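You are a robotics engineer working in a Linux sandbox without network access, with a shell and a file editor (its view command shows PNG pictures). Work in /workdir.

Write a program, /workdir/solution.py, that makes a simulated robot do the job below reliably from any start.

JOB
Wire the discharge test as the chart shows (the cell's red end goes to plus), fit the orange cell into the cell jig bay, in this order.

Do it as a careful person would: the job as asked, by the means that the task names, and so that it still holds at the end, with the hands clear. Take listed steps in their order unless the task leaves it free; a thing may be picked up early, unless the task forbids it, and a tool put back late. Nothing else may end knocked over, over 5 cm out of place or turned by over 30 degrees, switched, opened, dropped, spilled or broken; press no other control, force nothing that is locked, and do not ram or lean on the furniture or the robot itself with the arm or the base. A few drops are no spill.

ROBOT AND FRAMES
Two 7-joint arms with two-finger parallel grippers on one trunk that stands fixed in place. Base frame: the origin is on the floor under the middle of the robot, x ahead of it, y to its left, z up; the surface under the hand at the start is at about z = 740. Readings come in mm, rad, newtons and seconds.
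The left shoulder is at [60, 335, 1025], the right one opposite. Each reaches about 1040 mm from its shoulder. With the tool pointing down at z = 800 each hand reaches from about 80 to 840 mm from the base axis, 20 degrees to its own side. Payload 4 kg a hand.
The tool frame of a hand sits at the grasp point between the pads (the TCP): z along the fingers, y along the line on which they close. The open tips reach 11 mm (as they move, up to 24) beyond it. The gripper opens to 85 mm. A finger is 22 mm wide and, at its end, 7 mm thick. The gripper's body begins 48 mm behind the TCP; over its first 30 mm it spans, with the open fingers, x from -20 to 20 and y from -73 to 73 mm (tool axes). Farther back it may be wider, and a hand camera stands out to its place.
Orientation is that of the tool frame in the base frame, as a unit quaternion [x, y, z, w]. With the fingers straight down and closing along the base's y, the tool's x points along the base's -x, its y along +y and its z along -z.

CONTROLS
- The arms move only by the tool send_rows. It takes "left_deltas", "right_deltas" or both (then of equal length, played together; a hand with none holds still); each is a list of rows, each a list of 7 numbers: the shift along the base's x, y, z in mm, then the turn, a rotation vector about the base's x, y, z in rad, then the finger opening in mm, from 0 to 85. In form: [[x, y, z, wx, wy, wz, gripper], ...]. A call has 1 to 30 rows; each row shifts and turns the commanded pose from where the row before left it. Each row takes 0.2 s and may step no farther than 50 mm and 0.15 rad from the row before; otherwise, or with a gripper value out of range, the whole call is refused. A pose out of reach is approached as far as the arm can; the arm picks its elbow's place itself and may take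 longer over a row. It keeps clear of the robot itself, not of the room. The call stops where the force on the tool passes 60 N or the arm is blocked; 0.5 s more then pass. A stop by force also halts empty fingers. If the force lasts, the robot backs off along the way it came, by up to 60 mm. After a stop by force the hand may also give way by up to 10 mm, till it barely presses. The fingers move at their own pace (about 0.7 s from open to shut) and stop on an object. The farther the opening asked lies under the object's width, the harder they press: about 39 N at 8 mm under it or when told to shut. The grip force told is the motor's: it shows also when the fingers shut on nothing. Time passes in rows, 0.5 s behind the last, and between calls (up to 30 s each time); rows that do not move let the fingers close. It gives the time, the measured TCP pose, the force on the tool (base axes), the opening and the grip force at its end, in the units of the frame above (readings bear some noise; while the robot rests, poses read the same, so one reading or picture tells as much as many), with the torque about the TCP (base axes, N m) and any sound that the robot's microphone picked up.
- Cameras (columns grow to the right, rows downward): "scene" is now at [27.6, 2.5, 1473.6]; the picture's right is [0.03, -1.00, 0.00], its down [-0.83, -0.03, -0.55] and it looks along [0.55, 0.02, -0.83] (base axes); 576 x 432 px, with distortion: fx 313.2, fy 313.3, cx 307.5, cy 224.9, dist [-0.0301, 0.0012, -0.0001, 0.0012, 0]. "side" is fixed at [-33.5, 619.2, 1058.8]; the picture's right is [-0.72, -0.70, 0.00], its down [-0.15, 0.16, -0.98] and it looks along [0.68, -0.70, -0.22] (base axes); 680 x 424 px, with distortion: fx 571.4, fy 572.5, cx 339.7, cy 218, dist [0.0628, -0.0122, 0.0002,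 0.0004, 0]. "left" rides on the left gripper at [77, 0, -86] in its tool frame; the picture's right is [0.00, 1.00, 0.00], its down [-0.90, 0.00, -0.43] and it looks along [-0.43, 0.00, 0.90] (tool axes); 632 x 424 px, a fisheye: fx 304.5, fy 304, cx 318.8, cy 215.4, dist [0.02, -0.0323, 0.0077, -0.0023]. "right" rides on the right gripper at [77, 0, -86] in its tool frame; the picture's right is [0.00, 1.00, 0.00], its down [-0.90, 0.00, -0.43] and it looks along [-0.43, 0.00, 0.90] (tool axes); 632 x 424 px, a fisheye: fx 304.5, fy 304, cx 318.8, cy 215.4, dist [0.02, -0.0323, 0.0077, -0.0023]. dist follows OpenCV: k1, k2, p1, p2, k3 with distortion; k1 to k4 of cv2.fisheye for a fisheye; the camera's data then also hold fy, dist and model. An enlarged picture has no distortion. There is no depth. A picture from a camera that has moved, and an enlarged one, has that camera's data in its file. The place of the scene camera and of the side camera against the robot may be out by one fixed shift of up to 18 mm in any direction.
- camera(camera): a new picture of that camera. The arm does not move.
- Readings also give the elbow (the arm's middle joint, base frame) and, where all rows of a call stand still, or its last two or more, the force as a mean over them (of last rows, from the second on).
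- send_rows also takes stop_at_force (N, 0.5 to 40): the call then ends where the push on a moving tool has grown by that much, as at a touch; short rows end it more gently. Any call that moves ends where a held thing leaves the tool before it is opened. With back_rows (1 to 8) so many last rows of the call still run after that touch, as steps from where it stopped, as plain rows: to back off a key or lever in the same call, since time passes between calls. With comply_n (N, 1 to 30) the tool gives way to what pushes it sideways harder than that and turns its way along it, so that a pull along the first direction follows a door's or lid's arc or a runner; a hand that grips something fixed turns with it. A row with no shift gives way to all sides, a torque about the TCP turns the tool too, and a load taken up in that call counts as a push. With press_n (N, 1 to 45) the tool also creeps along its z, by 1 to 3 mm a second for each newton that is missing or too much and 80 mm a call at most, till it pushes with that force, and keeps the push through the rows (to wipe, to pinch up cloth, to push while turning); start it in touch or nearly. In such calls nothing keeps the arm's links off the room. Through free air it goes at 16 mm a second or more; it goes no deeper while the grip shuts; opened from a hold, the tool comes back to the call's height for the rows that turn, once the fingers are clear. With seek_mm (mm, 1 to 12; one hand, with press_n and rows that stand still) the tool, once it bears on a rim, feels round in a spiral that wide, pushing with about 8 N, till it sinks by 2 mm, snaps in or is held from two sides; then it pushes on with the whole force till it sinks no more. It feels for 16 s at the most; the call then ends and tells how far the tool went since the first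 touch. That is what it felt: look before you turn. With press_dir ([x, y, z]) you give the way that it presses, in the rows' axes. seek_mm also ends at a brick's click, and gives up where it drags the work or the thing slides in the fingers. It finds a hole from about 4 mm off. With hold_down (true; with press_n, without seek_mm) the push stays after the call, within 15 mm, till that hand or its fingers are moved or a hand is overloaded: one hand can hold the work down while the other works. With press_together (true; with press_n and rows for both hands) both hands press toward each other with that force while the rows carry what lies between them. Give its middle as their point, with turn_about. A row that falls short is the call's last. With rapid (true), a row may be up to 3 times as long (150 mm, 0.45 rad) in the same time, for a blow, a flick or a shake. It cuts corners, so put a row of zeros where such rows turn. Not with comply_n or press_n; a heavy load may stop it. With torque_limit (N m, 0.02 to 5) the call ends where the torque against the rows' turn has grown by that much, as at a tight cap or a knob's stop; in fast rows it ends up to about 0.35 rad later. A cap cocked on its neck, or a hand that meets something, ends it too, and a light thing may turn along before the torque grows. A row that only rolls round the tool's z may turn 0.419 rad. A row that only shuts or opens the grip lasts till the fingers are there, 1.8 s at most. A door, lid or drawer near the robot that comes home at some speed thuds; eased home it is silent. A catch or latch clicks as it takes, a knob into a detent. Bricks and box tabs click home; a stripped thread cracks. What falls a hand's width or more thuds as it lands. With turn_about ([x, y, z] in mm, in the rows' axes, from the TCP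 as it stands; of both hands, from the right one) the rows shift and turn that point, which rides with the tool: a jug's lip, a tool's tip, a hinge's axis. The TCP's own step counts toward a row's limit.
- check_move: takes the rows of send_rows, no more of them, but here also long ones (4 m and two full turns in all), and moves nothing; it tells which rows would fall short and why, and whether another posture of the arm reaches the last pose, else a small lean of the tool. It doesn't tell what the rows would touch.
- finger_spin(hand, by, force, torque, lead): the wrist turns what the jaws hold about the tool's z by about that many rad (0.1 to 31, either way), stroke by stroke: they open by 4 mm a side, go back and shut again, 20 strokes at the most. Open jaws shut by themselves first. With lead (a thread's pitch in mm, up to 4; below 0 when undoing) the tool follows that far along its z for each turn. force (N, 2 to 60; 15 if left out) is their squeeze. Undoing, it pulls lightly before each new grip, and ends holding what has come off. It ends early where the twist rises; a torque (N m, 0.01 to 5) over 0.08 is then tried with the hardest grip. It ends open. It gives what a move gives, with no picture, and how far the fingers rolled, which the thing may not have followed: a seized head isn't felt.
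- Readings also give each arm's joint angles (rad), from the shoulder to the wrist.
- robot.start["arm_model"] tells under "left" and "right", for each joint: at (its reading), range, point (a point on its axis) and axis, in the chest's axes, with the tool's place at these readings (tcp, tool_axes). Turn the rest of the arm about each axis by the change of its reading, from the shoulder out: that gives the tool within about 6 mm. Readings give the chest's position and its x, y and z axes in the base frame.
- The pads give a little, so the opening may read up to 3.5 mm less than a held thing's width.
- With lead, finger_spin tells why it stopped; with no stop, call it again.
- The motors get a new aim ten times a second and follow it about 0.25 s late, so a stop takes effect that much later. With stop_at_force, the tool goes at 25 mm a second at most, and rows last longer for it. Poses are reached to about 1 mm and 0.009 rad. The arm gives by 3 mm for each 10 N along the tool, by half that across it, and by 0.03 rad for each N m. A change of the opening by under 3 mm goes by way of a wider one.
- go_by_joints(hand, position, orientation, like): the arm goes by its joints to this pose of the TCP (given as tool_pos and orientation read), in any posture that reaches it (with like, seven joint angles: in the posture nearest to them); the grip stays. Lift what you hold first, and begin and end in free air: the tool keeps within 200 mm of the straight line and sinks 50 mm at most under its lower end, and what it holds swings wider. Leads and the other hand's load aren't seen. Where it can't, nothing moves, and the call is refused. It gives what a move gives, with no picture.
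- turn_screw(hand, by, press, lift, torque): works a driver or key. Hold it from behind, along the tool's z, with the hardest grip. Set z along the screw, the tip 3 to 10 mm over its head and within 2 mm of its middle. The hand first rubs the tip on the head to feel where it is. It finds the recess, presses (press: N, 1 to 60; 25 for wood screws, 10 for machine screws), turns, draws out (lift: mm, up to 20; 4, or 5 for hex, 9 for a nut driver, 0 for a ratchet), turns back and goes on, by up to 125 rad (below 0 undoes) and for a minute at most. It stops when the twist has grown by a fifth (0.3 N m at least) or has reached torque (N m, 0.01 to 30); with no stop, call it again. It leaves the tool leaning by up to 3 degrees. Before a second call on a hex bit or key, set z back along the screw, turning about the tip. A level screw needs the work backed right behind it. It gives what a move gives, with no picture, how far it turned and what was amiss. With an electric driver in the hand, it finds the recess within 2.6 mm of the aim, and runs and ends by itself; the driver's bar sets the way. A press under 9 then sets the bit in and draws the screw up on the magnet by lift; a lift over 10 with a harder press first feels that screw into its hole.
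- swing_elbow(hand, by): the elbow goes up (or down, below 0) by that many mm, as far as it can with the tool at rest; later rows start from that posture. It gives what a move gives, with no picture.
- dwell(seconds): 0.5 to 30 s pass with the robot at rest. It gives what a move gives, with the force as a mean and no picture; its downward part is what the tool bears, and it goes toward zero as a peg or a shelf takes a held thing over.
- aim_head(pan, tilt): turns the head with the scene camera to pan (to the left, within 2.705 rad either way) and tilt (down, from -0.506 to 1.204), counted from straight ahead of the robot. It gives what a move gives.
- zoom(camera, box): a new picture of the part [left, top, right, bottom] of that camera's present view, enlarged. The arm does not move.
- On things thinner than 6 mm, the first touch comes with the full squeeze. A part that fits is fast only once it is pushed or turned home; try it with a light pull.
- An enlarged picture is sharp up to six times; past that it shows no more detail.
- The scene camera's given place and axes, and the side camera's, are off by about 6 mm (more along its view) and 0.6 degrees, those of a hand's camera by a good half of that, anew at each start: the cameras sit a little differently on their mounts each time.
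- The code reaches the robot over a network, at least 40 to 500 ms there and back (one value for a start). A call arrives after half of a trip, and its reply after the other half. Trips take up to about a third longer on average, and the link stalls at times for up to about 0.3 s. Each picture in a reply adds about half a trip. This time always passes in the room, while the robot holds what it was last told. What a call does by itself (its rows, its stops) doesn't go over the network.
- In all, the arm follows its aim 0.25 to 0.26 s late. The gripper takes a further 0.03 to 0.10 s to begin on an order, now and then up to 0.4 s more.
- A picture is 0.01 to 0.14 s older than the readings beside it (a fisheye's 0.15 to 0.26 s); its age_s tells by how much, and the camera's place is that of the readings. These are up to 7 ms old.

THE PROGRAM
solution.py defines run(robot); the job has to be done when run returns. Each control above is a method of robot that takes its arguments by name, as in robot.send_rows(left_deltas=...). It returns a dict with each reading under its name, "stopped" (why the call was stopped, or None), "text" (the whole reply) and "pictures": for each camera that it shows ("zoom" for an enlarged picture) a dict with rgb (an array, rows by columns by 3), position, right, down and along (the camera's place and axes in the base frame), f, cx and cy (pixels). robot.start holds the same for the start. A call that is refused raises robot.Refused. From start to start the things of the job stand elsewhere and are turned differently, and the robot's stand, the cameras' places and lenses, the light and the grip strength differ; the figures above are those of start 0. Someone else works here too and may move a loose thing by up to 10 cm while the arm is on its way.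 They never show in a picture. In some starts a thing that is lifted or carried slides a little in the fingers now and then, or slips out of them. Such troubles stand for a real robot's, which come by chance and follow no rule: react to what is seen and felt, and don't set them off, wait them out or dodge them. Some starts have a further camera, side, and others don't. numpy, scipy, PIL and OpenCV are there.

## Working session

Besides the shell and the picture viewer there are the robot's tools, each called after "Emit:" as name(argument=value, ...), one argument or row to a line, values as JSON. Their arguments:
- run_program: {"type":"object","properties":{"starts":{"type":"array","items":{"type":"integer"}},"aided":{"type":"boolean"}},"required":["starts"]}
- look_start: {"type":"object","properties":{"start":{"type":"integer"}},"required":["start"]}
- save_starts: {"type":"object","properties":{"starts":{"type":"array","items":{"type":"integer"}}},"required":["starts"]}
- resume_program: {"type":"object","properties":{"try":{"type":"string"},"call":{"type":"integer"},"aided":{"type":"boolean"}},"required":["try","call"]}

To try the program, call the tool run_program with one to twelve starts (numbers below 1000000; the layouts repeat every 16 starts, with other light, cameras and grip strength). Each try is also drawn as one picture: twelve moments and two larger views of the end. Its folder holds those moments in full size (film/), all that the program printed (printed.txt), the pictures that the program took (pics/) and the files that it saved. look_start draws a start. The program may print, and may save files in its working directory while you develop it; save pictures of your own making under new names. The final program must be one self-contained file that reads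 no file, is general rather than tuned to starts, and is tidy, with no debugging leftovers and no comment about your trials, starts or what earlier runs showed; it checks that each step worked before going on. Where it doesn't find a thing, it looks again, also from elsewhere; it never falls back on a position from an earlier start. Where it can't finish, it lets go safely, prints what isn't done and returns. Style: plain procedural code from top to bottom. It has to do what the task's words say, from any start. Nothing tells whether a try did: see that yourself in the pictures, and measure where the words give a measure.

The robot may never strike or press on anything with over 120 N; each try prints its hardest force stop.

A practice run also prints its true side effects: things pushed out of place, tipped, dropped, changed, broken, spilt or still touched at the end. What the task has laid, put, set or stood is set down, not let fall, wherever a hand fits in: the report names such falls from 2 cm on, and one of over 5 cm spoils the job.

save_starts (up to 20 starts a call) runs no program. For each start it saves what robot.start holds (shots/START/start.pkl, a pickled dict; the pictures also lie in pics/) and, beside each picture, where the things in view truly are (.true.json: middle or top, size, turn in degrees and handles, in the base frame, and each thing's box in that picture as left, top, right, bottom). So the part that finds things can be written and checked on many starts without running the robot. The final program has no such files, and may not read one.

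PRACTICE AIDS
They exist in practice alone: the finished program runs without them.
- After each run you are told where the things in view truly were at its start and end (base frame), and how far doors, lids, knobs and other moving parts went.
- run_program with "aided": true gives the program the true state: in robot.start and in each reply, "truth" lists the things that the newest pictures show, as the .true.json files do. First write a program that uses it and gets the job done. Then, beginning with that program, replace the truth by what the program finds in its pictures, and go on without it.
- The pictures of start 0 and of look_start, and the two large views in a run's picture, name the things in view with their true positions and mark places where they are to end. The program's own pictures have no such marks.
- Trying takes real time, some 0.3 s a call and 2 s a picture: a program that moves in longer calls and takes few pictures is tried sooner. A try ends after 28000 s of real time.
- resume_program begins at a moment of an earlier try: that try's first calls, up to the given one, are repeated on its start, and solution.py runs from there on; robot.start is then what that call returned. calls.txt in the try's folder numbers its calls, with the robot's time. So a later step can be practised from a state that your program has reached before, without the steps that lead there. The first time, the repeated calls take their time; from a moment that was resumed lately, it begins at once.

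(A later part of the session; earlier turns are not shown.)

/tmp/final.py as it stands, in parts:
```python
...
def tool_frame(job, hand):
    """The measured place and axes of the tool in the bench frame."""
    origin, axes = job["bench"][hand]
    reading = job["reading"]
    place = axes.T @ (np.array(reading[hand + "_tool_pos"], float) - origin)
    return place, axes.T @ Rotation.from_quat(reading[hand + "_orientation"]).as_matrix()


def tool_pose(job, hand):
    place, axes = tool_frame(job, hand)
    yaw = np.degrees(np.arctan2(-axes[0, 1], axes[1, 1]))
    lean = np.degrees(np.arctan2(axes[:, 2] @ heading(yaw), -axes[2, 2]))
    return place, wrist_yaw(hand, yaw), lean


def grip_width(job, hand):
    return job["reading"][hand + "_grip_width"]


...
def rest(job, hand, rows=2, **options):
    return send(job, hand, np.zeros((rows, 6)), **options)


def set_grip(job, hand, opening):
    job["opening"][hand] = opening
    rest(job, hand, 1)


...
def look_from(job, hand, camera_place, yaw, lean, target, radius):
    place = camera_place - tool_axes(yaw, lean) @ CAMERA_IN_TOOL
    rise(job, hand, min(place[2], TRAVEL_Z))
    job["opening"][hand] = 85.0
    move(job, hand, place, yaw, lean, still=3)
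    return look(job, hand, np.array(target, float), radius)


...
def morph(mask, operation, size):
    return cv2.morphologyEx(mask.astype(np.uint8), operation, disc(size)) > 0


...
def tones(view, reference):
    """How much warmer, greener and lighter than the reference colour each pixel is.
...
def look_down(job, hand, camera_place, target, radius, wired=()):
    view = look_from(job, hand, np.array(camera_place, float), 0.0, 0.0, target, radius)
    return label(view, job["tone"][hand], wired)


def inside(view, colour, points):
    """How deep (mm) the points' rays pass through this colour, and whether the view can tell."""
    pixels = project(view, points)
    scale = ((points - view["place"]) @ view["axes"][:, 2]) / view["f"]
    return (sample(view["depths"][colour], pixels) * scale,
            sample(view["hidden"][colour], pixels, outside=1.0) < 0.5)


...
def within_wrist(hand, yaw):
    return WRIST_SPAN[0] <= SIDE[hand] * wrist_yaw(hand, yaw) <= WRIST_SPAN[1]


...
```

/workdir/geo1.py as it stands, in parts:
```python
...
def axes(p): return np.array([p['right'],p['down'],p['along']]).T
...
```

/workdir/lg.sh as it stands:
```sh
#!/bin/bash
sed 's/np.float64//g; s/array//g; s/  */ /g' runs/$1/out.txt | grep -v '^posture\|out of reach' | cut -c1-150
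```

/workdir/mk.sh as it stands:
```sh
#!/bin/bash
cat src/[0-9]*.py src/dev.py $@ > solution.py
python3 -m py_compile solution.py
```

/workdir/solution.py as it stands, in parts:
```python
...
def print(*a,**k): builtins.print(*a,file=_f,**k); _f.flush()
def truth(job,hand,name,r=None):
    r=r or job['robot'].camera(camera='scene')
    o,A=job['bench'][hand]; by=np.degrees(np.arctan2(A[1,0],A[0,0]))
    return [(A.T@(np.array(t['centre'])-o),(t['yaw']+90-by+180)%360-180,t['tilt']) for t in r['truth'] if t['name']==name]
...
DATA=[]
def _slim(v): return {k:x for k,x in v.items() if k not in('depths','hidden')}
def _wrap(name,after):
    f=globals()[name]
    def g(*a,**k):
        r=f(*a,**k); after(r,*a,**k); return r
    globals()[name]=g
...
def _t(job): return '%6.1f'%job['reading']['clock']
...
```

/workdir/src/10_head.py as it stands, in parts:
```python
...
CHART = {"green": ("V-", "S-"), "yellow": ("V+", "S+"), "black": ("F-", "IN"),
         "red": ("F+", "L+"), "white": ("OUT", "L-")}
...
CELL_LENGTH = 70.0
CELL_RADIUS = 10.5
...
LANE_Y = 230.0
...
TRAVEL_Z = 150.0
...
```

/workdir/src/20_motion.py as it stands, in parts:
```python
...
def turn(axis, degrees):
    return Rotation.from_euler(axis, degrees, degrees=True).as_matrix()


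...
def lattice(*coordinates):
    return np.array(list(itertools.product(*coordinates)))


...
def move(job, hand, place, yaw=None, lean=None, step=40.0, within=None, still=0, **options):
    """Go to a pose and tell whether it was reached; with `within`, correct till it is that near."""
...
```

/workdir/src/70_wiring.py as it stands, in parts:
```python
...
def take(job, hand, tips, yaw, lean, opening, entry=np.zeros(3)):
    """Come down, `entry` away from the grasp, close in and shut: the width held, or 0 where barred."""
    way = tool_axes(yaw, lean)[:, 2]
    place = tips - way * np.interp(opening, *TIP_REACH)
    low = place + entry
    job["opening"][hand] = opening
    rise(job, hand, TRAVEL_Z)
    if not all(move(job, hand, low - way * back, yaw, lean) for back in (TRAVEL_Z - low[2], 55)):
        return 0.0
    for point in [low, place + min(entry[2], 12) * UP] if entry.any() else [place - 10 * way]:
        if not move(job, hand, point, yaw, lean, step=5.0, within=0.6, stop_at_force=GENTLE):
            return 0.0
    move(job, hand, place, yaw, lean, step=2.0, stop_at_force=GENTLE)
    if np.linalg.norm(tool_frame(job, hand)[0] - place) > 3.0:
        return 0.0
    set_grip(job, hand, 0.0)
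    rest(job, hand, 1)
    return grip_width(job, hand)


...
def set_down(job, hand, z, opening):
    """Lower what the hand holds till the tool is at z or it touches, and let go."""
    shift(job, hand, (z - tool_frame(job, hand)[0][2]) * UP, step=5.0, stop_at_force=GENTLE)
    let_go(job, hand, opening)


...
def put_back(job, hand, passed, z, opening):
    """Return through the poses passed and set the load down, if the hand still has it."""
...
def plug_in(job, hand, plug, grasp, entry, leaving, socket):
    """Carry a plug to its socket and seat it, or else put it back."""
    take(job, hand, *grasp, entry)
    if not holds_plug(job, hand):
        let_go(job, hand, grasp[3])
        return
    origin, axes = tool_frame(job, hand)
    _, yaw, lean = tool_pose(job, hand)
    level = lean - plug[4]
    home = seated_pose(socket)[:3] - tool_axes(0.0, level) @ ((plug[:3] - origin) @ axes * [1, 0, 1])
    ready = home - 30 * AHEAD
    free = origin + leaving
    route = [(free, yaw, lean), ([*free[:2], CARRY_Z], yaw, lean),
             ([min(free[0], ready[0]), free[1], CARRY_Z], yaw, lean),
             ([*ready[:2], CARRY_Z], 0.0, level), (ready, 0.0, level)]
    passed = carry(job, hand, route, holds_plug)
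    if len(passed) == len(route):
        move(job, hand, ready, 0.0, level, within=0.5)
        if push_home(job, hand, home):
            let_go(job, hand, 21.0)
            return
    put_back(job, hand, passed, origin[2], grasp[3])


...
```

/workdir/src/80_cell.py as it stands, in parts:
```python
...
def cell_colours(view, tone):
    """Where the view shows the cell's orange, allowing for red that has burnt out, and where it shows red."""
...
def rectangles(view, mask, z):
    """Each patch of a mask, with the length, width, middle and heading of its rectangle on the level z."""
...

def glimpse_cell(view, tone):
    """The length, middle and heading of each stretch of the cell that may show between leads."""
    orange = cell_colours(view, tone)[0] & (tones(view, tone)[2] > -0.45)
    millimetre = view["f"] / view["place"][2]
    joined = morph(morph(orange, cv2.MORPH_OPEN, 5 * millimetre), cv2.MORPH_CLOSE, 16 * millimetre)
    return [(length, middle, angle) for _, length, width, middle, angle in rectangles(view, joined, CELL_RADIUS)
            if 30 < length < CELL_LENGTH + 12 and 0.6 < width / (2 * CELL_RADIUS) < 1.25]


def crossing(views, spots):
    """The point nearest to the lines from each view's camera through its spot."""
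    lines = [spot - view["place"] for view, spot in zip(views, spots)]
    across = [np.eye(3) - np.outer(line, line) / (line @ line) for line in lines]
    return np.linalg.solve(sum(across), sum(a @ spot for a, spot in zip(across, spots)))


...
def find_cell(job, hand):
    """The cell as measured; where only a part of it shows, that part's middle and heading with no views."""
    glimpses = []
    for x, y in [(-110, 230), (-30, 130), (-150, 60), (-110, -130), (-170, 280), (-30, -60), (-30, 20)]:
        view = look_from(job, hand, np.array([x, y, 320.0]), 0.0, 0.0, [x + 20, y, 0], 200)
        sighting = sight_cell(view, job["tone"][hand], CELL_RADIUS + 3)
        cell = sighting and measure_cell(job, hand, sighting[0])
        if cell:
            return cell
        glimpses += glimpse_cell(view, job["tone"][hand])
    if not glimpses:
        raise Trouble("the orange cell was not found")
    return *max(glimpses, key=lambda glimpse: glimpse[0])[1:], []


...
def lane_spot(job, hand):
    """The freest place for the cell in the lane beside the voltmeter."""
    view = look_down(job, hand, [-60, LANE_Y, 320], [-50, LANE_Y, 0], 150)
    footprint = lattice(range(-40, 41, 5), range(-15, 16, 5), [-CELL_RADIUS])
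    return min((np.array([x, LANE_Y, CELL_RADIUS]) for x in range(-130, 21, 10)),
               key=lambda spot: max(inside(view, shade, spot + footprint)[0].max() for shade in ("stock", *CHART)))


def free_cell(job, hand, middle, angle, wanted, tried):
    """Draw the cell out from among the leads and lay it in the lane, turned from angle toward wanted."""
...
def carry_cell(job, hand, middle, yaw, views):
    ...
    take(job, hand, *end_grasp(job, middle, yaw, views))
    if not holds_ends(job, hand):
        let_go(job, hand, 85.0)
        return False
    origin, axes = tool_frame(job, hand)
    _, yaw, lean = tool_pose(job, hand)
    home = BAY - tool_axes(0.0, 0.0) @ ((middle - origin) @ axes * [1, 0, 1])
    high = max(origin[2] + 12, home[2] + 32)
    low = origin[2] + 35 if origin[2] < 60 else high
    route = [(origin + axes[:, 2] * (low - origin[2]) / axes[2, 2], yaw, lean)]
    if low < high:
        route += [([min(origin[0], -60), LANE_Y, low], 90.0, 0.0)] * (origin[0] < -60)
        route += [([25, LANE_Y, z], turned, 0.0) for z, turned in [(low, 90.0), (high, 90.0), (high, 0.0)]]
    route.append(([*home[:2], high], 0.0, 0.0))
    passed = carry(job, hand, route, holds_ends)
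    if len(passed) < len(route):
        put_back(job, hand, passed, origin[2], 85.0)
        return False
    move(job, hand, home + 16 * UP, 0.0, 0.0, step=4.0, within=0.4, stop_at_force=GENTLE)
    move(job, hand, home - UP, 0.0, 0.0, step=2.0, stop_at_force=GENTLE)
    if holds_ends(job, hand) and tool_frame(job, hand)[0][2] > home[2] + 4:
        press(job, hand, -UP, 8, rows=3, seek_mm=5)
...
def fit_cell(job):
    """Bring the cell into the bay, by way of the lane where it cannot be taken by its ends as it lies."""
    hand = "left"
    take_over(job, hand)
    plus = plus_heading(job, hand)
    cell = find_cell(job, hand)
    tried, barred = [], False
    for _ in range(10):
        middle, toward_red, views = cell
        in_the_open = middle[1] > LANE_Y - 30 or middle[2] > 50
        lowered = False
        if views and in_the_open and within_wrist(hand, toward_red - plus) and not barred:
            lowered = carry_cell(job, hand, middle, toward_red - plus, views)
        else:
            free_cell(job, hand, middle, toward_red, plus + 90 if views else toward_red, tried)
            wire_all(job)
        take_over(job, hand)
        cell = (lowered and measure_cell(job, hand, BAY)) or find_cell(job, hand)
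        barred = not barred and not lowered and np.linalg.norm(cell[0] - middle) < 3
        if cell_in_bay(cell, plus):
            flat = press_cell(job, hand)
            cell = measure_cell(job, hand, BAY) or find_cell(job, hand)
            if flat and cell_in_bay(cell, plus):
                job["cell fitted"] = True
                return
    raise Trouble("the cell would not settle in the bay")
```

```bash
cd /workdir; cat > ed.py <<'E'
def edit(p,pairs):
    s=open(p).read()
    for a,b in pairs:
        assert s.count(a)==1,(p,a,s.count(a))
        s=s.replace(a,b)
    open(p,'w').write(s)
def between(p,a,b):
    s=open(p).read(); i=s.index(a); return s[i:s.index(b,i) if b else None]
E
python3 - <<'E'
from ed import *
edit('src/70_wiring.py',[('''    if not all(move(job, hand, low - way * back, yaw, lean) for back in (TRAVEL_Z - low[2], 55)):
        return 0.0
''','''    if not move(job, hand, low - way * (TRAVEL_Z - low[2]), yaw, lean):
        return 0.0
''')])
p='src/80_cell.py'
edit(p,[(between(p,'def glimpse_cell(','def crossing('),'''def glimpse_cell(view, tone):
    """The length, middle and heading of each stretch of the cell that may show between leads."""
    orange = cell_colours(view, tone)[0] & (tones(view, tone)[2] > -0.45) & (view["hidden"]["stock"] == 0)
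    millimetre = view["f"] / view["place"][2]
    joined = morph(morph(orange, cv2.MORPH_OPEN, 5 * millimetre), cv2.MORPH_CLOSE, 16 * millimetre)
    return [(length, *pose) for _, length, width, *pose in rectangles(view, joined, CELL_RADIUS)
            if 30 < length < CELL_LENGTH + 12 and 0.6 < width / (2 * CELL_RADIUS) < 1.25]


'''),
('''        view = look_from(job, hand, np.array([x, y, 320.0]), 0.0, 0.0, [x + 20, y, 0], 200)
''','''        view = look_down(job, hand, [x, y, 320], [x + 20, y, 0], 200)
'''),
('''    return min((np.array([x, LANE_Y, CELL_RADIUS]) for x in range(-130, 21, 10)),
               key=lambda spot: max(inside(view, shade, spot + footprint)[0].max() for shade in ("stock", *CHART)))
''','''    spots = lattice(range(-130, 21, 10), [LANE_Y], [CELL_RADIUS])
    cover = [inside(view, shade, spots[:, None] + footprint)[0] for shade in ("stock", *CHART)]
    return spots[np.max(cover, axis=(0, 2)).argmin()]


def in_lane(place):
    return place[1] > LANE_Y - 40 and place[2] < 50
'''),
('''    if len(passed) == len(route):
        set_down(job, hand, end[2] - 2, 36.0)
    else:
        put_back(job, hand, passed[2:], z, grasp[3])
''','''    put_back(job, hand, passed[2:] if len(passed) < len(route) else [], end[2] - 2, grasp[3])
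'''),
(between(p,'    low = origin[2] + 35 if','    route.append(([*home'),'''    low = origin[2] + 35 if in_lane(middle) else high
    route = [(origin + axes[:, 2] * (low - origin[2]) / axes[2, 2], yaw, lean)]
    if in_lane(middle):
        route += [([x, LANE_Y, z], turned, 0.0) for x, z, turned in
                  [(origin[0], low, 90.0), (25, low, 90.0), (25, high, 90.0), (25, high, 0.0)]]
'''),
('''        in_the_open = middle[1] > LANE_Y - 30 or middle[2] > 50
        lowered = False
        if views and in_the_open and within_wrist(hand, toward_red - plus) and not barred:
''','''        in_the_open = in_lane(middle) or middle[2] > 50
        lowered = False
        if views and within_wrist(hand, toward_red - plus) and in_the_open != barred:
'''),
('''            free_cell(job, hand, middle, toward_red, plus + 90 if views else toward_red, tried)
''','''            wanted = plus + 90 if views else 180 * round(toward_red / 180)
            free_cell(job, hand, middle, toward_red, wanted, tried)
'''),
('''    """Bring the cell into the bay, by way of the lane where it cannot be taken by its ends as it lies."""
''','''    """Bring the cell into the bay, by way of the lane where it lies among the leads or the wrong way round.

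    Where one kind of grasp is barred, the other kind gets the next turn.
    """
''')])
E
sed -n '/^def take/,/^def let_go/p' src/70_wiring.py
```

```text
def take(job, hand, tips, yaw, lean, opening, entry=np.zeros(3)):
    """Come down, `entry` away from the grasp, close in and shut: the width held, or 0 where barred."""
    way = tool_axes(yaw, lean)[:, 2]
    place = tips - way * np.interp(opening, *TIP_REACH)
    low = place + entry
    job["opening"][hand] = opening
    rise(job, hand, TRAVEL_Z)
    if not move(job, hand, low - way * (TRAVEL_Z - low[2]), yaw, lean):
        return 0.0
    for point in [low, place + min(entry[2], 12) * UP] if entry.any() else [place - 10 * way]:
        if not move(job, hand, point, yaw, lean, step=5.0, within=0.6, stop_at_force=GENTLE):
            return 0.0
    move(job, hand, place, yaw, lean, step=2.0, stop_at_force=GENTLE)
    if np.linalg.norm(tool_frame(job, hand)[0] - place) > 3.0:
        return 0.0
    set_grip(job, hand, 0.0)
    rest(job, hand, 1)
    return grip_width(job, hand)


def let_go(job, hand, opening):
```

```bash
cd /workdir; cat > src/tF.py <<'E'

CAP=4000
RNG={}
def cell_truth(job):
    try: return [(c.round(0).tolist(),round(y),t) for c,y,t in truth(job,'left','orange cell')]
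    except Exception as e: return repr(e)
def drop(job,hand):
    w=grip_width(job,hand); print(_t(job),'  STAGED DROP at',tool_frame(job,hand)[0],'yaw %.0f'%tool_pose(job,hand)[1])
    set_grip(job,hand,min(w+14,85)); rest(job,hand,2); set_grip(job,hand,0.0)
_carry=carry
def carry(job,hand,route,holds):
    g=RNG['g']
    if holds is holds_ends and RNG['plan']:
        mode=RNG['plan'].pop(0)
        if mode=='leads':
            p=np.array([g.uniform(-110,-45),g.uniform(-90,150),85.]); yaw=g.choice([90+g.uniform(-35,35),g.uniform(-40,60)])
            _carry(job,hand,[route[0],([*route[0][0][:2],125],*route[0][1:]),([*p[:2],125],yaw,0.),(p,yaw,0.)],holds)
            drop(job,hand); return []
        L=np.array([np.linalg.norm(np.array(a[0])-b[0])+abs(a[1]-b[1])*.5 for a,b in zip(route,route[1:])])
        k=g.choice(len(L),p=L/L.sum()); u=g.random(); a,b=route[k],route[k+1]
        _carry(job,hand,route[:k+1]+[(np.array(a[0])*(1-u)+u*np.array(b[0]),a[1]*(1-u)+u*b[1],0.)],holds)
        drop(job,hand); return []
    r=_carry(job,hand,route,holds)
    if holds is not holds_plug: print(_t(job),'  carried',len(r),'of',len(route))
    return r
def _a(r,job,h):
    print(_t(job),'found',r[0],'%.0f'%r[1],'whole' if r[2] else 'GLIMPSE','truth',cell_truth(job))
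    DATA.append(('found',job['reading']['clock'],[_slim(v) for v in RNG['v'][-7:]],job['tone'][h]))
_wrap('look_down',lambda r,*a:RNG.update(v=RNG.get('v',[])[-7:]+[r]))
_wrap('find_cell',_a)
_wrap('side_grasp',lambda r,job,*a:print(_t(job),'  side',r[0],'yaw %.0f lean %.0f'%r[1:3]))
_wrap('lane_spot',lambda r,job,*a:print(_t(job),'  lane',r))
_fc=fit_cell
def fit_cell(job):
    DATA.clear()
    for k in range(2):
        try: return _fc(job)
        except Trouble as t:
            print('trouble',t,cell_truth(job)); DATA.append(('lost',job['reading']['clock'],[_slim(v) for v in RNG['v'][-7:]],job['tone']['left']))
            if k or 'settle' not in str(t) or not RNG['plan']: raise
_run3=run
def run(robot):
    g=np.random.default_rng(int(robot.start['pictures']['scene']['rgb'].sum()))
    RNG.update(g=g,plan=['leads','route','route'] if g.random()<0.6 else ['route','route','leads'])
    _run3(robot)
E
cat src/[0-9]*.py > /tmp/final.py && python3 chk.py /tmp/final.py | grep -v "unused local"; ./mk.sh src/tF.py; python3 chk.py solution.py | grep -v "unused local" | cut -c1-200
```

```text
unused globals set()
long lines []
unused globals {'time'}
long lines [(1389, 122), (1392, 208), (1397, 175), (1403, 160), (1414, 169), (1416, 148), (1418, 142), (1420, 188), (1421, 137), (1423, 119), (1429, 172), (1456, 119), (1464, 124), (1465, 117), (1487,
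```

Emit:
run_program(
  starts=[105,1015,4008,2005,4017,1010,2016,3003],
  aided=true,
)

```text
start 105: the program ran to its end; ended at 657 s after 438 calls; force stops 0; side effects: test cell on the floor; picture: runs/034_start105/film.png
truly, at the start (base frame, mm): green jumper lead middle [303.0, 101.0, 743.0]; green plug middle [373.0, 168.0, 746.0], turned -61.0 degrees; green plug middle [397.0, 124.0, 746.0], turned -61.0 degrees; yellow jumper lead middle [317.0, 24.0, 743.0]; yellow plug middle [411.0, 49.0, 746.0], turned -90.0 degrees; yellow plug middle [411.0, -1.0, 746.0], turned -90.0 degrees; black jumper lead middle [351.0, -55.0, 743.0]; black plug middle [448.0, -50.0, 746.0], turned -102.0 degrees; black plug middle [438.0, -99.0, 746.0], turned -102.0 degrees; red jumper lead middle [359.0, -208.0, 743.0]; red plug middle [436.0, -149.0, 746.0], turned -67.0 degrees; red plug middle [455.0, -195.0, 746.0], turned -67.0 degrees; white jumper lead middle [281.0, -245.0, 743.0]; white plug middle [374.0, -221.0, 747.0], turned -91.0 degrees; white plug middle [376.0, -271.0, 746.0], turned -90.0 degrees; orange cell middle [502.0, 224.0, 754.0], turned -73.0 degrees
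truly, at the end (base frame, mm): green jumper lead middle [402.0, 99.0, 763.0]; green plug middle [493.0, 148.0, 776.0], turned -90.0 degrees; green plug middle [493.0, 48.0, 776.0], turned -90.0 degrees; yellow jumper lead middle [401.0, 58.0, 764.0]; yellow plug middle [493.0, 108.0, 776.0], turned -90.0 degrees; yellow plug middle [493.0, 8.0, 776.0], turned -90.0 degrees; black jumper lead middle [401.0, -80.0, 762.0]; black plug middle [493.0, -32.0, 776.0], turned -90.0 degrees; black plug middle [493.0, -127.0, 776.0], turned -90.0 degrees; red jumper lead middle [407.0, -146.0, 767.0]; red plug middle [493.0, -72.0, 776.0], turned -90.0 degrees; red plug middle [493.0, -222.0, 776.0], turned -90.0 degrees; white jumper lead middle [401.0, -214.0, 764.0]; white plug middle [493.0, -167.0, 776.0], turned -90.0 degrees; white plug middle [493.0, -262.0, 776.0], turned -90.0 degrees; orange cell middle [120.0, 684.0, 11.0], turned -29.0 degrees

start 1015: the program ran to its end; ended at 1112 s after 634 calls; force stops 0; side effects: test cell on the floor; picture: runs/034_start1015/film.png
truly, at the start (base frame, mm): green jumper lead middle [281.0, 172.0, 743.0]; green plug middle [378.0, 166.0, 746.0], turned -108.0 degrees; green plug middle [364.0, 122.0, 746.0], turned -105.0 degrees; yellow jumper lead middle [349.0, 84.0, 743.0]; yellow plug middle [446.0, 90.0, 746.0], turned -99.0 degrees; yellow plug middle [435.0, 41.0, 746.0], turned -102.0 degrees; black jumper lead middle [348.0, -34.0, 743.0]; black plug middle [440.0, -2.0, 746.0], turned -86.0 degrees; black plug middle [443.0, -52.0, 746.0], turned -86.0 degrees; red jumper lead middle [344.0, -162.0, 743.0]; red plug middle [440.0, -149.0, 746.0], turned -97.0 degrees;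 red plug middle [433.0, -199.0, 746.0], turned -97.0 degrees; white jumper lead middle [293.0, -290.0, 743.0]; white plug middle [360.0, -220.0, 746.0], turned -58.0 degrees; white plug middle [386.0, -262.0, 746.0], turned -58.0 degrees; orange cell middle [373.0, 221.0, 754.0], turned -91.0 degrees
truly, at the end (base frame, mm): green jumper lead middle [401.0, 102.0, 764.0]; green plug middle [493.0, 148.0, 776.0], turned -90.0 degrees; green plug middle [493.0, 48.0, 776.0], turned -90.0 degrees; yellow jumper lead middle [402.0, 58.0, 762.0]; yellow plug middle [493.0, 108.0, 776.0], turned -90.0 degrees; yellow plug middle [493.0, 8.0, 776.0], turned -90.0 degrees; black jumper lead middle [402.0, -79.0, 761.0]; black plug middle [493.0, -32.0, 776.0], turned -90.0 degrees; black plug middle [493.0, -127.0, 776.0], turned -90.0 degrees; red jumper lead middle [407.0, -147.0, 765.0]; red plug middle [493.0, -72.0, 776.0], turned -90.0 degrees; red plug middle [493.0, -222.0, 776.0], turned -90.0 degrees; white jumper lead middle [401.0, -214.0, 766.0]; white plug middle [493.0, -167.0, 776.0], turned -90.0 degrees; white plug middle [493.0, -262.0, 776.0], turned -90.0 degrees; orange cell middle [701.0, 158.0, 11.0], turned -76.0 degrees

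start 4008: the program ran to its end; ended at 2018 s after 1086 calls; force stops 1, the hardest at 60 N; side effects: none; picture: runs/034_start4008/film.png
truly, at the start (base frame, mm): green jumper lead middle [287.0, 201.0, 743.0]; green plug middle [384.0, 201.0, 746.0], turned -105.0 degrees; green plug middle [372.0, 153.0, 746.0], turned -105.0 degrees; yellow jumper lead middle [301.0, 69.0, 743.0]; yellow plug middle [396.0, 93.0, 746.0], turned -91.0 degrees; yellow plug middle [395.0, 43.0, 746.0], turned -91.0 degrees; black jumper lead middle [250.0, -19.0, 743.0]; black plug middle [344.0, 8.0, 746.0], turned -88.0 degrees; black plug middle [345.0, -42.0, 746.0], turned -88.0 degrees; red jumper lead middle [265.0, -107.0, 743.0]; red plug middle [361.0, -102.0, 746.0], turned -102.0 degrees; red plug middle [351.0, -151.0, 746.0], turned -102.0 degrees; white jumper lead middle [239.0, -243.0, 743.0]; white plug middle [326.0, -202.0, 746.0], turned -79.0 degrees; white plug middle [336.0, -251.0, 746.0], turned -79.0 degrees; orange cell middle [403.0, 261.0, 754.0], turned -94.0 degrees
truly, at the end (base frame, mm): green jumper lead middle [353.0, 153.0, 758.0]; green plug middle [443.0, 198.0, 776.0], turned -90.0 degrees; green plug middle [442.0, 98.0, 776.0], turned -90.0 degrees; yellow jumper lead middle [354.0, 108.0, 763.0]; yellow plug middle [442.0, 158.0, 776.0], turned -90.0 degrees; yellow plug middle [443.0, 58.0, 776.0], turned -90.0 degrees; black jumper lead middle [351.0, -30.0, 762.0]; black plug middle [443.0, 18.0, 776.0], turned -90.0 degrees; black plug middle [443.0, -77.0, 776.0], turned -90.0 degrees; red jumper lead middle [357.0, -97.0, 766.0]; red plug middle [443.0, -22.0, 776.0], turned -90.0 degrees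; red plug middle [443.0, -172.0, 776.0], turned -90.0 degrees; white jumper lead middle [351.0, -165.0, 767.0]; white plug middle [443.0, -117.0, 776.0], turned -90.0 degrees; white plug middle [443.0, -212.0, 776.0], turned -90.0 degrees; orange cell middle [491.0, 37.0, 817.0], turned 180.0 degrees

start 2005: the program ran to its end; ended at 1359 s after 892 calls; force stops 0; side effects: none; picture: runs/034_start2005/film.png
truly, at the start (base frame, mm): green jumper lead middle [331.0, 153.0, 743.0]; green plug middle [416.0, 199.0, 746.0], turned -76.0 degrees; green plug middle [428.0, 151.0, 746.0], turned -76.0 degrees; yellow jumper lead middle [366.0, 89.0, 743.0]; yellow plug middle [462.0, 104.0, 746.0], turned -96.0 degrees; yellow plug middle [457.0, 54.0, 746.0], turned -96.0 degrees; black jumper lead middle [412.0, 1.0, 743.0]; black plug middle [509.0, 9.0, 746.0], turned -100.0 degrees; black plug middle [500.0, -40.0, 746.0], turned -100.0 degrees; red jumper lead middle [320.0, -70.0, 743.0]; red plug middle [417.0, -72.0, 746.0], turned -106.0 degrees; red plug middle [403.0, -120.0, 746.0], turned -106.0 degrees; white jumper lead middle [408.0, -132.0, 743.0]; white plug middle [505.0, -125.0, 746.0], turned -101.0 degrees; white plug middle [496.0, -174.0, 746.0], turned -101.0 degrees; orange cell middle [393.0, 256.0, 754.0], turned -79.0 degrees
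truly, at the end (base frame, mm): green jumper lead middle [452.0, 150.0, 762.0]; green plug middle [543.0, 198.0, 776.0], turned -90.0 degrees; green plug middle [543.0, 98.0, 776.0], turned -90.0 degrees; yellow jumper lead middle [500.0, 70.0, 771.0]; yellow plug middle [543.0, 158.0, 776.0], turned -89.0 degrees; yellow plug middle [543.0, 58.0, 776.0], turned -90.0 degrees; black jumper lead middle [451.0, -25.0, 763.0]; black plug middle [543.0, 18.0, 776.0], turned -90.0 degrees; black plug middle [542.0, -77.0, 776.0], turned -90.0 degrees; red jumper lead middle [457.0, -91.0, 766.0]; red plug middle [543.0, -22.0, 776.0], turned -90.0 degrees; red plug middle [543.0, -172.0, 776.0], turned -90.0 degrees; white jumper lead middle [452.0, -164.0, 762.0]; white plug middle [543.0, -117.0, 776.0], turned -90.0 degrees; white plug middle [543.0, -212.0, 776.0], turned -90.0 degrees; orange cell middle [585.0, 116.0, 832.0], turned 6.0 degrees

start 4017: the program ran to its end; ended at 2078 s after 1447 calls; force stops 1, the hardest at 64 N; side effects: none; picture: runs/034_start4017/film.png
truly, at the start (base frame, mm): green jumper lead middle [331.0, 204.0, 743.0]; green plug middle [428.0, 211.0, 746.0], turned -101.0 degrees; green plug middle [419.0, 162.0, 746.0], turned -100.0 degrees; yellow jumper lead middle [308.0, 40.0, 743.0]; yellow plug middle [380.0, 105.0, 746.0], turned -62.0 degrees; yellow plug middle [403.0, 61.0, 746.0], turned -62.0 degrees; black jumper lead middle [330.0, -26.0, 746.0]; black plug middle [423.0, -3.0, 746.0], turned -88.0 degrees; black plug middle [424.0, -53.0, 746.0], turned -88.0 degrees; red jumper lead middle [263.0, -65.0, 743.0]; red plug middle [360.0, -68.0, 746.0], turned -106.0 degrees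; red plug middle [346.0, -116.0, 746.0], turned -106.0 degrees; white jumper lead middle [335.0, -185.0, 743.0]; white plug middle [432.0, -179.0, 746.0], turned -101.0 degrees; white plug middle [422.0, -228.0, 746.0], turned -101.0 degrees; orange cell middle [474.0, 284.0, 754.0], turned -74.0 degrees
truly, at the end (base frame, mm): green jumper lead middle [402.0, 148.0, 762.0]; green plug middle [493.0, 198.0, 776.0], turned -90.0 degrees; green plug middle [493.0, 98.0, 776.0], turned -91.0 degrees; yellow jumper lead middle [401.0, 109.0, 765.0]; yellow plug middle [493.0, 158.0, 776.0], turned -90.0 degrees; yellow plug middle [493.0, 58.0, 776.0], turned -91.0 degrees; black jumper lead middle [401.0, -26.0, 767.0]; black plug middle [493.0, 18.0, 776.0], turned -90.0 degrees; black plug middle [493.0, -77.0, 776.0], turned -90.0 degrees; red jumper lead middle [407.0, -100.0, 765.0]; red plug middle [493.0, -22.0, 776.0], turned -90.0 degrees; red plug middle [492.0, -172.0, 776.0], turned -91.0 degrees; white jumper lead middle [448.0, 225.0, 755.0]; white plug middle [512.0, 233.0, 748.0], turned -107.0 degrees; white plug middle [543.0, 282.0, 754.0], turned 23.0 degrees; orange cell middle [395.0, -154.0, 751.0], turned -92.0 degrees

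start 1010: the program ran to its end; ended at 1182 s after 641 calls; force stops 0; side effects: test cell on the floor; test cell was dropped, not set down; picture: runs/034_start1010/film.png
truly, at the start (base frame, mm): green jumper lead middle [384.0, 187.0, 743.0]; green plug middle [480.0, 195.0, 746.0], turned -100.0 degrees; green plug middle [472.0, 146.0, 746.0], turned -100.0 degrees; yellow jumper lead middle [451.0, 117.0, 743.0]; yellow plug middle [550.0, 129.0, 746.0], turned -103.0 degrees; yellow plug middle [539.0, 80.0, 746.0], turned -103.0 degrees; black jumper lead middle [414.0, -49.0, 743.0]; black plug middle [495.0, 8.0, 746.0], turned -69.0 degrees; black plug middle [510.0, -39.0, 746.0], turned -70.0 degrees; red jumper lead middle [434.0, -67.0, 744.0]; red plug middle [528.0, -88.0, 746.0], turned -118.0 degrees; red plug middle [505.0, -133.0, 746.0], turned -117.0 degrees; white jumper lead middle [358.0, -178.0, 742.0]; white plug middle [455.0, -181.0, 746.0], turned -107.0 degrees; white plug middle [440.0, -229.0, 746.0], turned -107.0 degrees; orange cell middle [529.0, 275.0, 754.0], turned -98.0 degrees
truly, at the end (base frame, mm): green jumper lead middle [501.0, 149.0, 765.0]; green plug middle [593.0, 198.0, 776.0], turned -90.0 degrees; green plug middle [593.0, 98.0, 776.0], turned -91.0 degrees; yellow jumper lead middle [502.0, 102.0, 763.0]; yellow plug middle [593.0, 158.0, 776.0], turned -90.0 degrees; yellow plug middle [593.0, 58.0, 776.0], turned -90.0 degrees; black jumper lead middle [509.0, -25.0, 761.0]; black plug middle [593.0, 18.0, 776.0], turned -90.0 degrees; black plug middle [593.0, -77.0, 776.0], turned -89.0 degrees; red jumper lead middle [509.0, -92.0, 764.0]; red plug middle [593.0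, -22.0, 776.0], turned -89.0 degrees; red plug middle [593.0, -172.0, 776.0], turned -90.0 degrees; white jumper lead middle [501.0, -164.0, 766.0]; white plug middle [593.0, -117.0, 776.0], turned -90.0 degrees; white plug middle [593.0, -212.0, 776.0], turned -90.0 degrees; orange cell middle [261.0, -71.0, 11.0], turned 152.0 degrees

start 2016: the program ran to its end; ended at 1808 s after 952 calls; force stops 0; side effects: none; picture: runs/034_start2016/film.png
truly, at the start (base frame, mm): green jumper lead middle [391.0, 186.0, 743.0]; green plug middle [487.0, 205.0, 746.0], turned -94.0 degrees; green plug middle [484.0, 155.0, 746.0], turned -93.0 degrees; yellow jumper lead middle [456.0, 118.0, 743.0]; yellow plug middle [553.0, 103.0, 746.0], turned -116.0 degrees; yellow plug middle [531.0, 58.0, 746.0], turned -116.0 degrees; black jumper lead middle [409.0, -54.0, 743.0]; black plug middle [483.0, 9.0, 746.0], turned -65.0 degrees; black plug middle [504.0, -36.0, 746.0], turned -65.0 degrees; red jumper lead middle [435.0, -124.0, 743.0]; red plug middle [526.0, -91.0, 746.0], turned -85.0 degrees; red plug middle [530.0, -141.0, 746.0], turned -85.0 degrees; white jumper lead middle [452.0, -256.0, 743.0]; white plug middle [531.0, -200.0, 746.0], turned -69.0 degrees; white plug middle [549.0, -246.0, 746.0], turned -69.0 degrees; orange cell middle [540.0, 271.0, 754.0], turned -109.0 degrees
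truly, at the end (base frame, mm): green jumper lead middle [502.0, 144.0, 764.0]; green plug middle [593.0, 198.0, 776.0], turned -90.0 degrees; green plug middle [593.0, 98.0, 776.0], turned -90.0 degrees; yellow jumper lead middle [502.0, 105.0, 762.0]; yellow plug middle [593.0, 158.0, 776.0], turned -90.0 degrees; yellow plug middle [593.0, 58.0, 776.0], turned -90.0 degrees; black jumper lead middle [501.0, -30.0, 764.0]; black plug middle [593.0, 18.0, 776.0], turned -90.0 degrees; black plug middle [593.0, -77.0, 776.0], turned -90.0 degrees; red jumper lead middle [507.0, -98.0, 769.0]; red plug middle [593.0, -22.0, 776.0], turned -89.0 degrees; red plug middle [593.0, -172.0, 776.0], turned -91.0 degrees; white jumper lead middle [500.0, -162.0, 783.0]; white plug middle [593.0, -117.0, 776.0], turned -90.0 degrees; white plug middle [593.0, -212.0, 776.0], turned -90.0 degrees; orange cell middle [634.0, 138.0, 840.0], turned -180.0 degrees

start 3003: the program ran to its end; ended at 1303 s after 797 calls; force stops 0; side effects: test cell on the floor; picture: runs/034_start3003/film.png
truly, at the start (base frame, mm): green jumper lead middle [304.0, 196.0, 743.0]; green plug middle [400.0, 213.0, 746.0], turned -94.0 degrees; green plug middle [396.0, 163.0, 746.0], turned -94.0 degrees; yellow jumper lead middle [318.0, 91.0, 743.0]; yellow plug middle [415.0, 104.0, 746.0], turned -97.0 degrees; yellow plug middle [409.0, 54.0, 746.0], turned -97.0 degrees; black jumper lead middle [350.0, -40.0, 743.0]; black plug middle [432.0, 13.0, 746.0], turned -72.0 degrees; black plug middle [448.0, -35.0, 746.0], turned -72.0 degrees; red jumper lead middle [342.0, -112.0, 743.0]; red plug middle [436.0, -86.0, 746.0], turned -89.0 degrees; red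 plug middle [436.0, -136.0, 746.0], turned -89.0 degrees; white jumper lead middle [236.0, -183.0, 740.0]; white plug middle [331.0, -163.0, 746.0], turned -93.0 degrees; white plug middle [328.0, -213.0, 746.0], turned -93.0 degrees; orange cell middle [410.0, 275.0, 754.0], turned -69.0 degrees
truly, at the end (base frame, mm): green jumper lead middle [402.0, 150.0, 761.0]; green plug middle [493.0, 198.0, 776.0], turned -90.0 degrees; green plug middle [493.0, 98.0, 776.0], turned -90.0 degrees; yellow jumper lead middle [400.0, 112.0, 782.0]; yellow plug middle [492.0, 158.0, 776.0], turned -90.0 degrees; yellow plug middle [492.0, 58.0, 776.0], turned -90.0 degrees; black jumper lead middle [402.0, -27.0, 761.0]; black plug middle [493.0, 18.0, 776.0], turned -90.0 degrees; black plug middle [493.0, -77.0, 776.0], turned -90.0 degrees; red jumper lead middle [407.0, -97.0, 765.0]; red plug middle [493.0, -22.0, 776.0], turned -90.0 degrees; red plug middle [493.0, -172.0, 776.0], turned -90.0 degrees; white jumper lead middle [401.0, -165.0, 766.0]; white plug middle [493.0, -117.0, 776.0], turned -90.0 degrees; white plug middle [493.0, -212.0, 776.0], turned -90.0 degrees; orange cell middle [353.0, 110.0, 11.0], turned 79.0 degrees
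```

```bash
cd /workdir; for d in runs/034_start*; do echo "== $d"; sed -n '/plus/,$p' $d/out.txt | grep -vE "gaps|^ *[0-9.]+ cell|lane" | sed -E 's/np.float64//g; s/ +/ /g; s/\(1 is at.*//' | cut -c1-150 | head -${N:-24}; done | head -150
```

```text
== runs/034_start1010
 673.6 plus 90
 681.9 found [-70.2 237. 12.5] 172 whole truth [([-70.0, 236.0, 13.0], -8, 90)]
 696.4 took 70.1 [ 0.3 0.2 -13.3]
 716.6 STAGED DROP at [-71.8 -19.8 85.3] yaw 59
 724.8 carried False
 739.7 found [-101. -65.8 12.5] 176 whole truth [([-102.0, -63.0, 11.0], 174, 87)]
 753.1 side [-115. -64.7 7.5] yaw 356 lean 0
 767.9 took 20.9 [ 0.4 0.3 -0.9]
 move short 796.2 [ 6.3 230.3 49.1] [ 6.5 232.2 53.5] [-0.6, 2.3, -0.1] 20.9
 796.2 carried 5 of 6
 move short 809.3 [-159.8 -64.5 27.1] [-159.9 -64.9 33.2] [0.2, 0.6, 1.5] 20.9
 845.6 found [-150. -70.2 13.7] 176 whole truth [([-151.0, -70.0, 12.0], -159, 95)]
 859.1 side [-170.9 -68.7 8.7] yaw 356 lean 0
 875.0 took 20.9 [-0.3 0.6 -0.5]
 move short 904.6 [ -1.2 230.6 49.5] [ -0.6 232.5 52.5] [-0.1, 2.8, -0.5] 20.6
 904.6 carried 5 of 6
 move short 918.3 [-216.3 -67.5 27.5] [-216.5 -67.6 32.5] [-1.0, 0.2, 0.6] 20.6
 954.9 found [-195.7 -67.2 12.5] -180 whole truth [([-195.0, -68.0, 9.0], 180, 90)]
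 968.5 side [-216.7 -67.2 7.5] yaw 0 lean 0
 984.5 took 20.3 [ 0.5 -0.3 -0.9]
 move short 1015.3 [ -0.6 229.7 49.1] [ -1.3 231.2 54.6] [-0.5, 2.3, -0.1] 20.3
1015.3 carried 5 of 6
 move short 1029.1 [-261.9 -67.7 27.1] [-261.8 -67.5 30.9] [-0.3, 0.4, 0.0] 20.3
1067.6 found [-241.5 -67.2 12.5] -179 whole truth [([-241.0, -68.0, 9.0], 180, 90)]
== runs/034_start1015
 663.6 plus 90
 671.8 found [-127.6 232.7 14.5] 179 whole truth [([-127.0, 232.0, 14.0], -1, 90)]
 689.2 took 70.2 [ -0.3 -0.5 -13.2]
 705.7 STAGED DROP at [-85. 75.4 84.2] yaw -10
 713.7 carried False
 724.7 found [-116.7 93.6 12.5] 34 whole truth [([-115.0, 90.0, 13.0], 34, 95)]
 736.4 side [-134.1 81.7 7.5] yaw 34 lean 0
 750.1 took 20.5 [ 0.4 0.2 -0.5]
 move short 775.4 [ 40.6 229.2 49.5] [ 40.9 231.9 55. ] [-0.5, 2.8, 0.4] 20.5
 775.4 carried 5 of 6
 move short 789.4 [-178.9 82.5 27.5] [-179.7 81.8 34.3] [-0.7, 0.2, 0.4] 20.5
 819.4 found [-162.3 71.3 14.3] -9 whole truth [([-162.0, 70.0, 13.0], -1, 86)]
 831.5 side [-169.2 72.4 9.3] yaw -9 lean 0
 843.6 took 21.0 [ 0.2 -0.4 -0.4]
 move short 869.0 [ 26.7 230.1 49.6] [ 27.1 230.3 58.3] [1.1, 1.0, 1.3] 21.0
 869.0 carried 5 of 6
 move short 883.0 [-213.5 72.2 27.6] [-212.3 72. 33.1] [0.3, -0.4, -0.8] 21.0
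 913.1 found [-205.2 72.8 12.5] 1 whole truth [([-205.0, 72.0, 10.0], 0, 90)]
 925.4 side [-212.2 72.7 7.5] yaw 1 lean 0
 939.6 took 21.0 [ 0.1 -0.5 -0.7]
 move short 966.4 [ 6.9 230.2 49.3] [ 6.6 231.4 56.6] [-0.1, -0.1, -1.0] 20.5
 966.4 carried 5 of 6
 move short 980.2 [-257.4 73. 27.3] [-257.9 74.2 31.4] [0.2, -0.1, 0.6] 20.5
 * 981.9 left [-257.9 74.1 31.5] ['heard: thud, thud']
== runs/034_start105
 585.8 plus 90
 592.6 found [ 2.4 234.9 12.5] -164 whole truth [([1.0, 236.0, 13.0], 17, 90)]
 608.8 took 70.2 [ 0.1 0.8 -13.5]
 627.6 STAGED DROP at [-67. -9.1 86.1] yaw -25
 * 629.6 left [-67. -9. 86.1] ['heard: thud, thud, thud']
 634.6 carried False
trouble the orange cell was not found [([-380.0, 697.0, -730.0], 61, 90)]
Stopping: the orange cell was not found
Not done: the cell is not fitted into the bay.
== runs/034_start2005
 596.9 plus 90
 603.6 found [-157.1 217.4 12.5] -169 whole truth [([-156.0, 218.0, 13.0], 11, 90)]
 618.0 took 70.0 [ 0.4 0.1 -14. ]
 634.3 STAGED DROP at [-57. 58.5 85.1] yaw 108
 641.2 carried False
posture left [ 0.2 0.7 -0.4 1.6 0.3 0.9 0.5] [-0.5 0.6 -1.5 1.6 0.6 1.5 2.1] 641.2 647.8 None
 656.3 found [-77.5 -20.7 12.5] -174 whole truth [([-77.0, -21.0, 10.0], 7, 90)]
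 666.8 side [-98.4 -22.8 7.5] yaw 6 lean 30
 679.5 took 20.8 [-0.1 -0.1 -1.2]
 move short 684.1 [-155.8 -24.1 72.5] [-143.3 -24.6 63.2] [3.7, -1.3, -1.2] 20.8
 684.1 carried 2 of 6
 move short 687.6 [-143.5 -23.9 23.5] [-144.8 -24.6 27.3] [2.4, -1.2, -0.1] 20.8
 * 690.4 left [-187.9 -23.6 97.9] ['heard: pop']
posture left [ 0.8 0.6 -0.5 2.1 1.3 0.8 0.8] [-0.5 0.7 -1.5 1.6 0.7 1.5 2.1] 690.4 695.5 None
 716.9 took 11.9 [ 1.4 -0.1 -0.7]
 722.1 pushed True [ 0.1 -0.5 0.2] 11.9
 724.5 reseat
 729.3 ends [array([-139., 38., 6., 84., 0., 0.])]
 plug [-136.9 38.9 6. 77.9 0. -2.1] room 1.4 l o20 l8 s10/0 d40/0
 756.8 took 12.1 [-0. 1.1 -1.4]
 780.6 pushed True [0.5 0.3 0.2] 12.1
 783.0 plug_in
 823.7 found [-109.9 -33.1 12.5] -179 whole truth [([-110.0, -33.0, 10.0], -179, 90)]
 834.5 side [-130.9 -33.6 7.5] yaw 1 lean 15
== runs/034_start2016
 879.9 plus 90
 889.4 found [-59. 232.8 12.5] 161 whole truth [([-58.0, 234.0, 13.0], -19, 90)]
 906.0 took 69.9 [ -1.6 -2.1 -13. ]
 929.9 STAGED DROP at [-52.1 -68.6 85. ] yaw 78
 939.4 carried False
 966.7 found [ -91.5 -177.8 10.5] 147 GLIMPSE truth [([-93.0, -171.0, 10.0], -31, 90)]
 * 981.1 left [ -15.8 -195.4 147.8] ['left hand out of reach, approached as far as the arm can: row 3 (row 3: joint 4 at its end 
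 * 982.3 left [ -16.3 -198.8 147.7] ['left hand out of reach, approached as far as the arm can: row 1 (row 1: joint 4 at its end 
 move short 982.3 [ -16.5 -237.8 149. ] [ -16.3 -198.8 147.7] [-0.4, -0.2, 0.2] 85.3
 982.3 side [-109.2 -166.5 5.5] yaw 327 lean 0
 999.3 took 20.1 [-1.2 -0.2 -0.4]
 move short 1005.4 [-155.4 -166.7 74.6] [-125.8 -166. 53. ] [3.1, -1.3, -0.8] 20.1
1005.4 carried 2 of 6
 * 1016.2 left [-109.6 -161.1 118.8] ['stopped in row 2 (left hand): the arm was blocked; the commanded pose is now the measured one']
 move short 1016.2 [-120.1 -165.6 150. ] [-109.6 -161.1 118.8] [10.7, -5.3, -9.5] 30.6
1045.7 took 11.7 [ 0.4 0.3 -0.3]
1051.8 pushed True [-0.9 0.1 0.1] 11.7
1055.1 reseat
1074.3 took 12.0 [-0.5 0.1 -0.3]
1080.3 pushed True [-0.7 0. 0.3] 12.0
1083.4 reseat
1105.5 took 11.8 [0.4 0.3 0. ]
1111.3 pushed True [-0.6 0. 0.1] 11.8
1114.3 reseat
== runs/034_start3003
 643.7 plus 90
 651.3 found [-90.1 236.7 12.5] -159 whole truth [([-89.0, 237.0, 14.0], 21, 90)]
 668.7 took 70.3 [ -1.2 -0.4 -13.1]
 685.2 STAGED DROP at [-45.4 71. 83.9] yaw -7
 692.9 carried False
 700.7 found [-105. 108.9 15. ] 33 whole truth [([-104.0, 109.0, 11.0], -146, 90)]
 711.4 side [-110.8 105. 10. ] yaw 33 lean 0
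 724.9 took 20.8 [-0.1 1.1 -1.5]
 move short 730.5 [-156.1 106.1 77.9] [-138.1 105.4 63.4] [3.0, 0.1, -1.8] 20.8
 730.5 carried 2 of 6
 move short 733.9 [-138.8 105.5 26.5] [-138.9 105.3 36.3] [1.4, 0.2, 1.9] 20.8
 * 739.1 left [-110.7 111. 143.4] ['stopped in row 1 (left hand): the arm was blocked; the commanded pose is now the measured one']
 move short 739.1 [-133.3 108.1 150. ] [-110.7 111. 143.4] [14.1, 0.7, -15.9] 31.3
 753.4 took 11.9 [-0.7 -0.1 -0.1]
 758.4 pushed True [ 0.6 -0.1 0.1] 11.9
 760.9 reseat
 775.5 took 12.1 [-0.1 -0.6 -0. ]
 780.7 pushed True [ 0.2 -0. 0.2] 12.1
 783.2 reseat
 825.2 found [-130.8 104. 19.1] 1 whole truth [([-131.0, 105.0, 13.0], 180, 95)]
 835.9 side [-151.8 103.7 14.1] yaw 1 lean 30
 * 840.2 left [-214.3 100.2 122.2] ['left hand out of reach, approached as far as the arm can: row 4 (row 4: joint 4 at its end 
 * 841.9 left [-202.7 98.7 106.3] ['left hand out of reach, approached as far as the arm can: row 5 (row 5: joint 4 at its end 
 * 843.4 left [-196.1 98.7 94.1] ['left hand out of reach, approached as far as the arm can: row 4 (row 4: joint 4 at its end 
== runs/034_start4008
 719.1 plus 90
 728.4 found [-46.3 223.6 14.3] 177 whole truth [([-46.0, 224.0, 13.0], -4, 90)]
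 747.5 took 70.0 [ 0.5 -3.4 -13. ]
 768.5 STAGED DROP at [-108.1 -28.8 85.5] yaw 56
 777.6 carried False
 791.3 found [-124.1 -55. 12.5] 144 whole truth [([-126.0, -53.0, 12.0], 146, 86)]
 806.0 side [-107.1 -67.3 7.5] yaw 324 lean 15
 822.6 took 20.4 [ 0.7 0.2 -1.3]
 * 848.3 left [-114.2 230. 101.4] ['left hand out of reach, approached as far as the arm can: row 6 (row 6: joint 4 at its end 
 * 849.8 left [-111.1 230. 92.6] ['left hand out of reach, approached as far as the arm can: row 3 (row 3: joint 4 at its end 
 move short 849.8 [-115. 230.6 47.9] [-111.1 230. 92.6] [-0.1, -0.1, -0.4] 20.4
 849.8 carried 5 of 6
 move short 862.4 [-157. -63.4 25.9] [-156.8 -62.6 32.9] [-2.1, 1.5, 1.5] 20.4
 902.7 found [-175.4 -62.5 12.5] 180 whole truth [([-175.0, -62.0, 11.0], 179, 93)]
```

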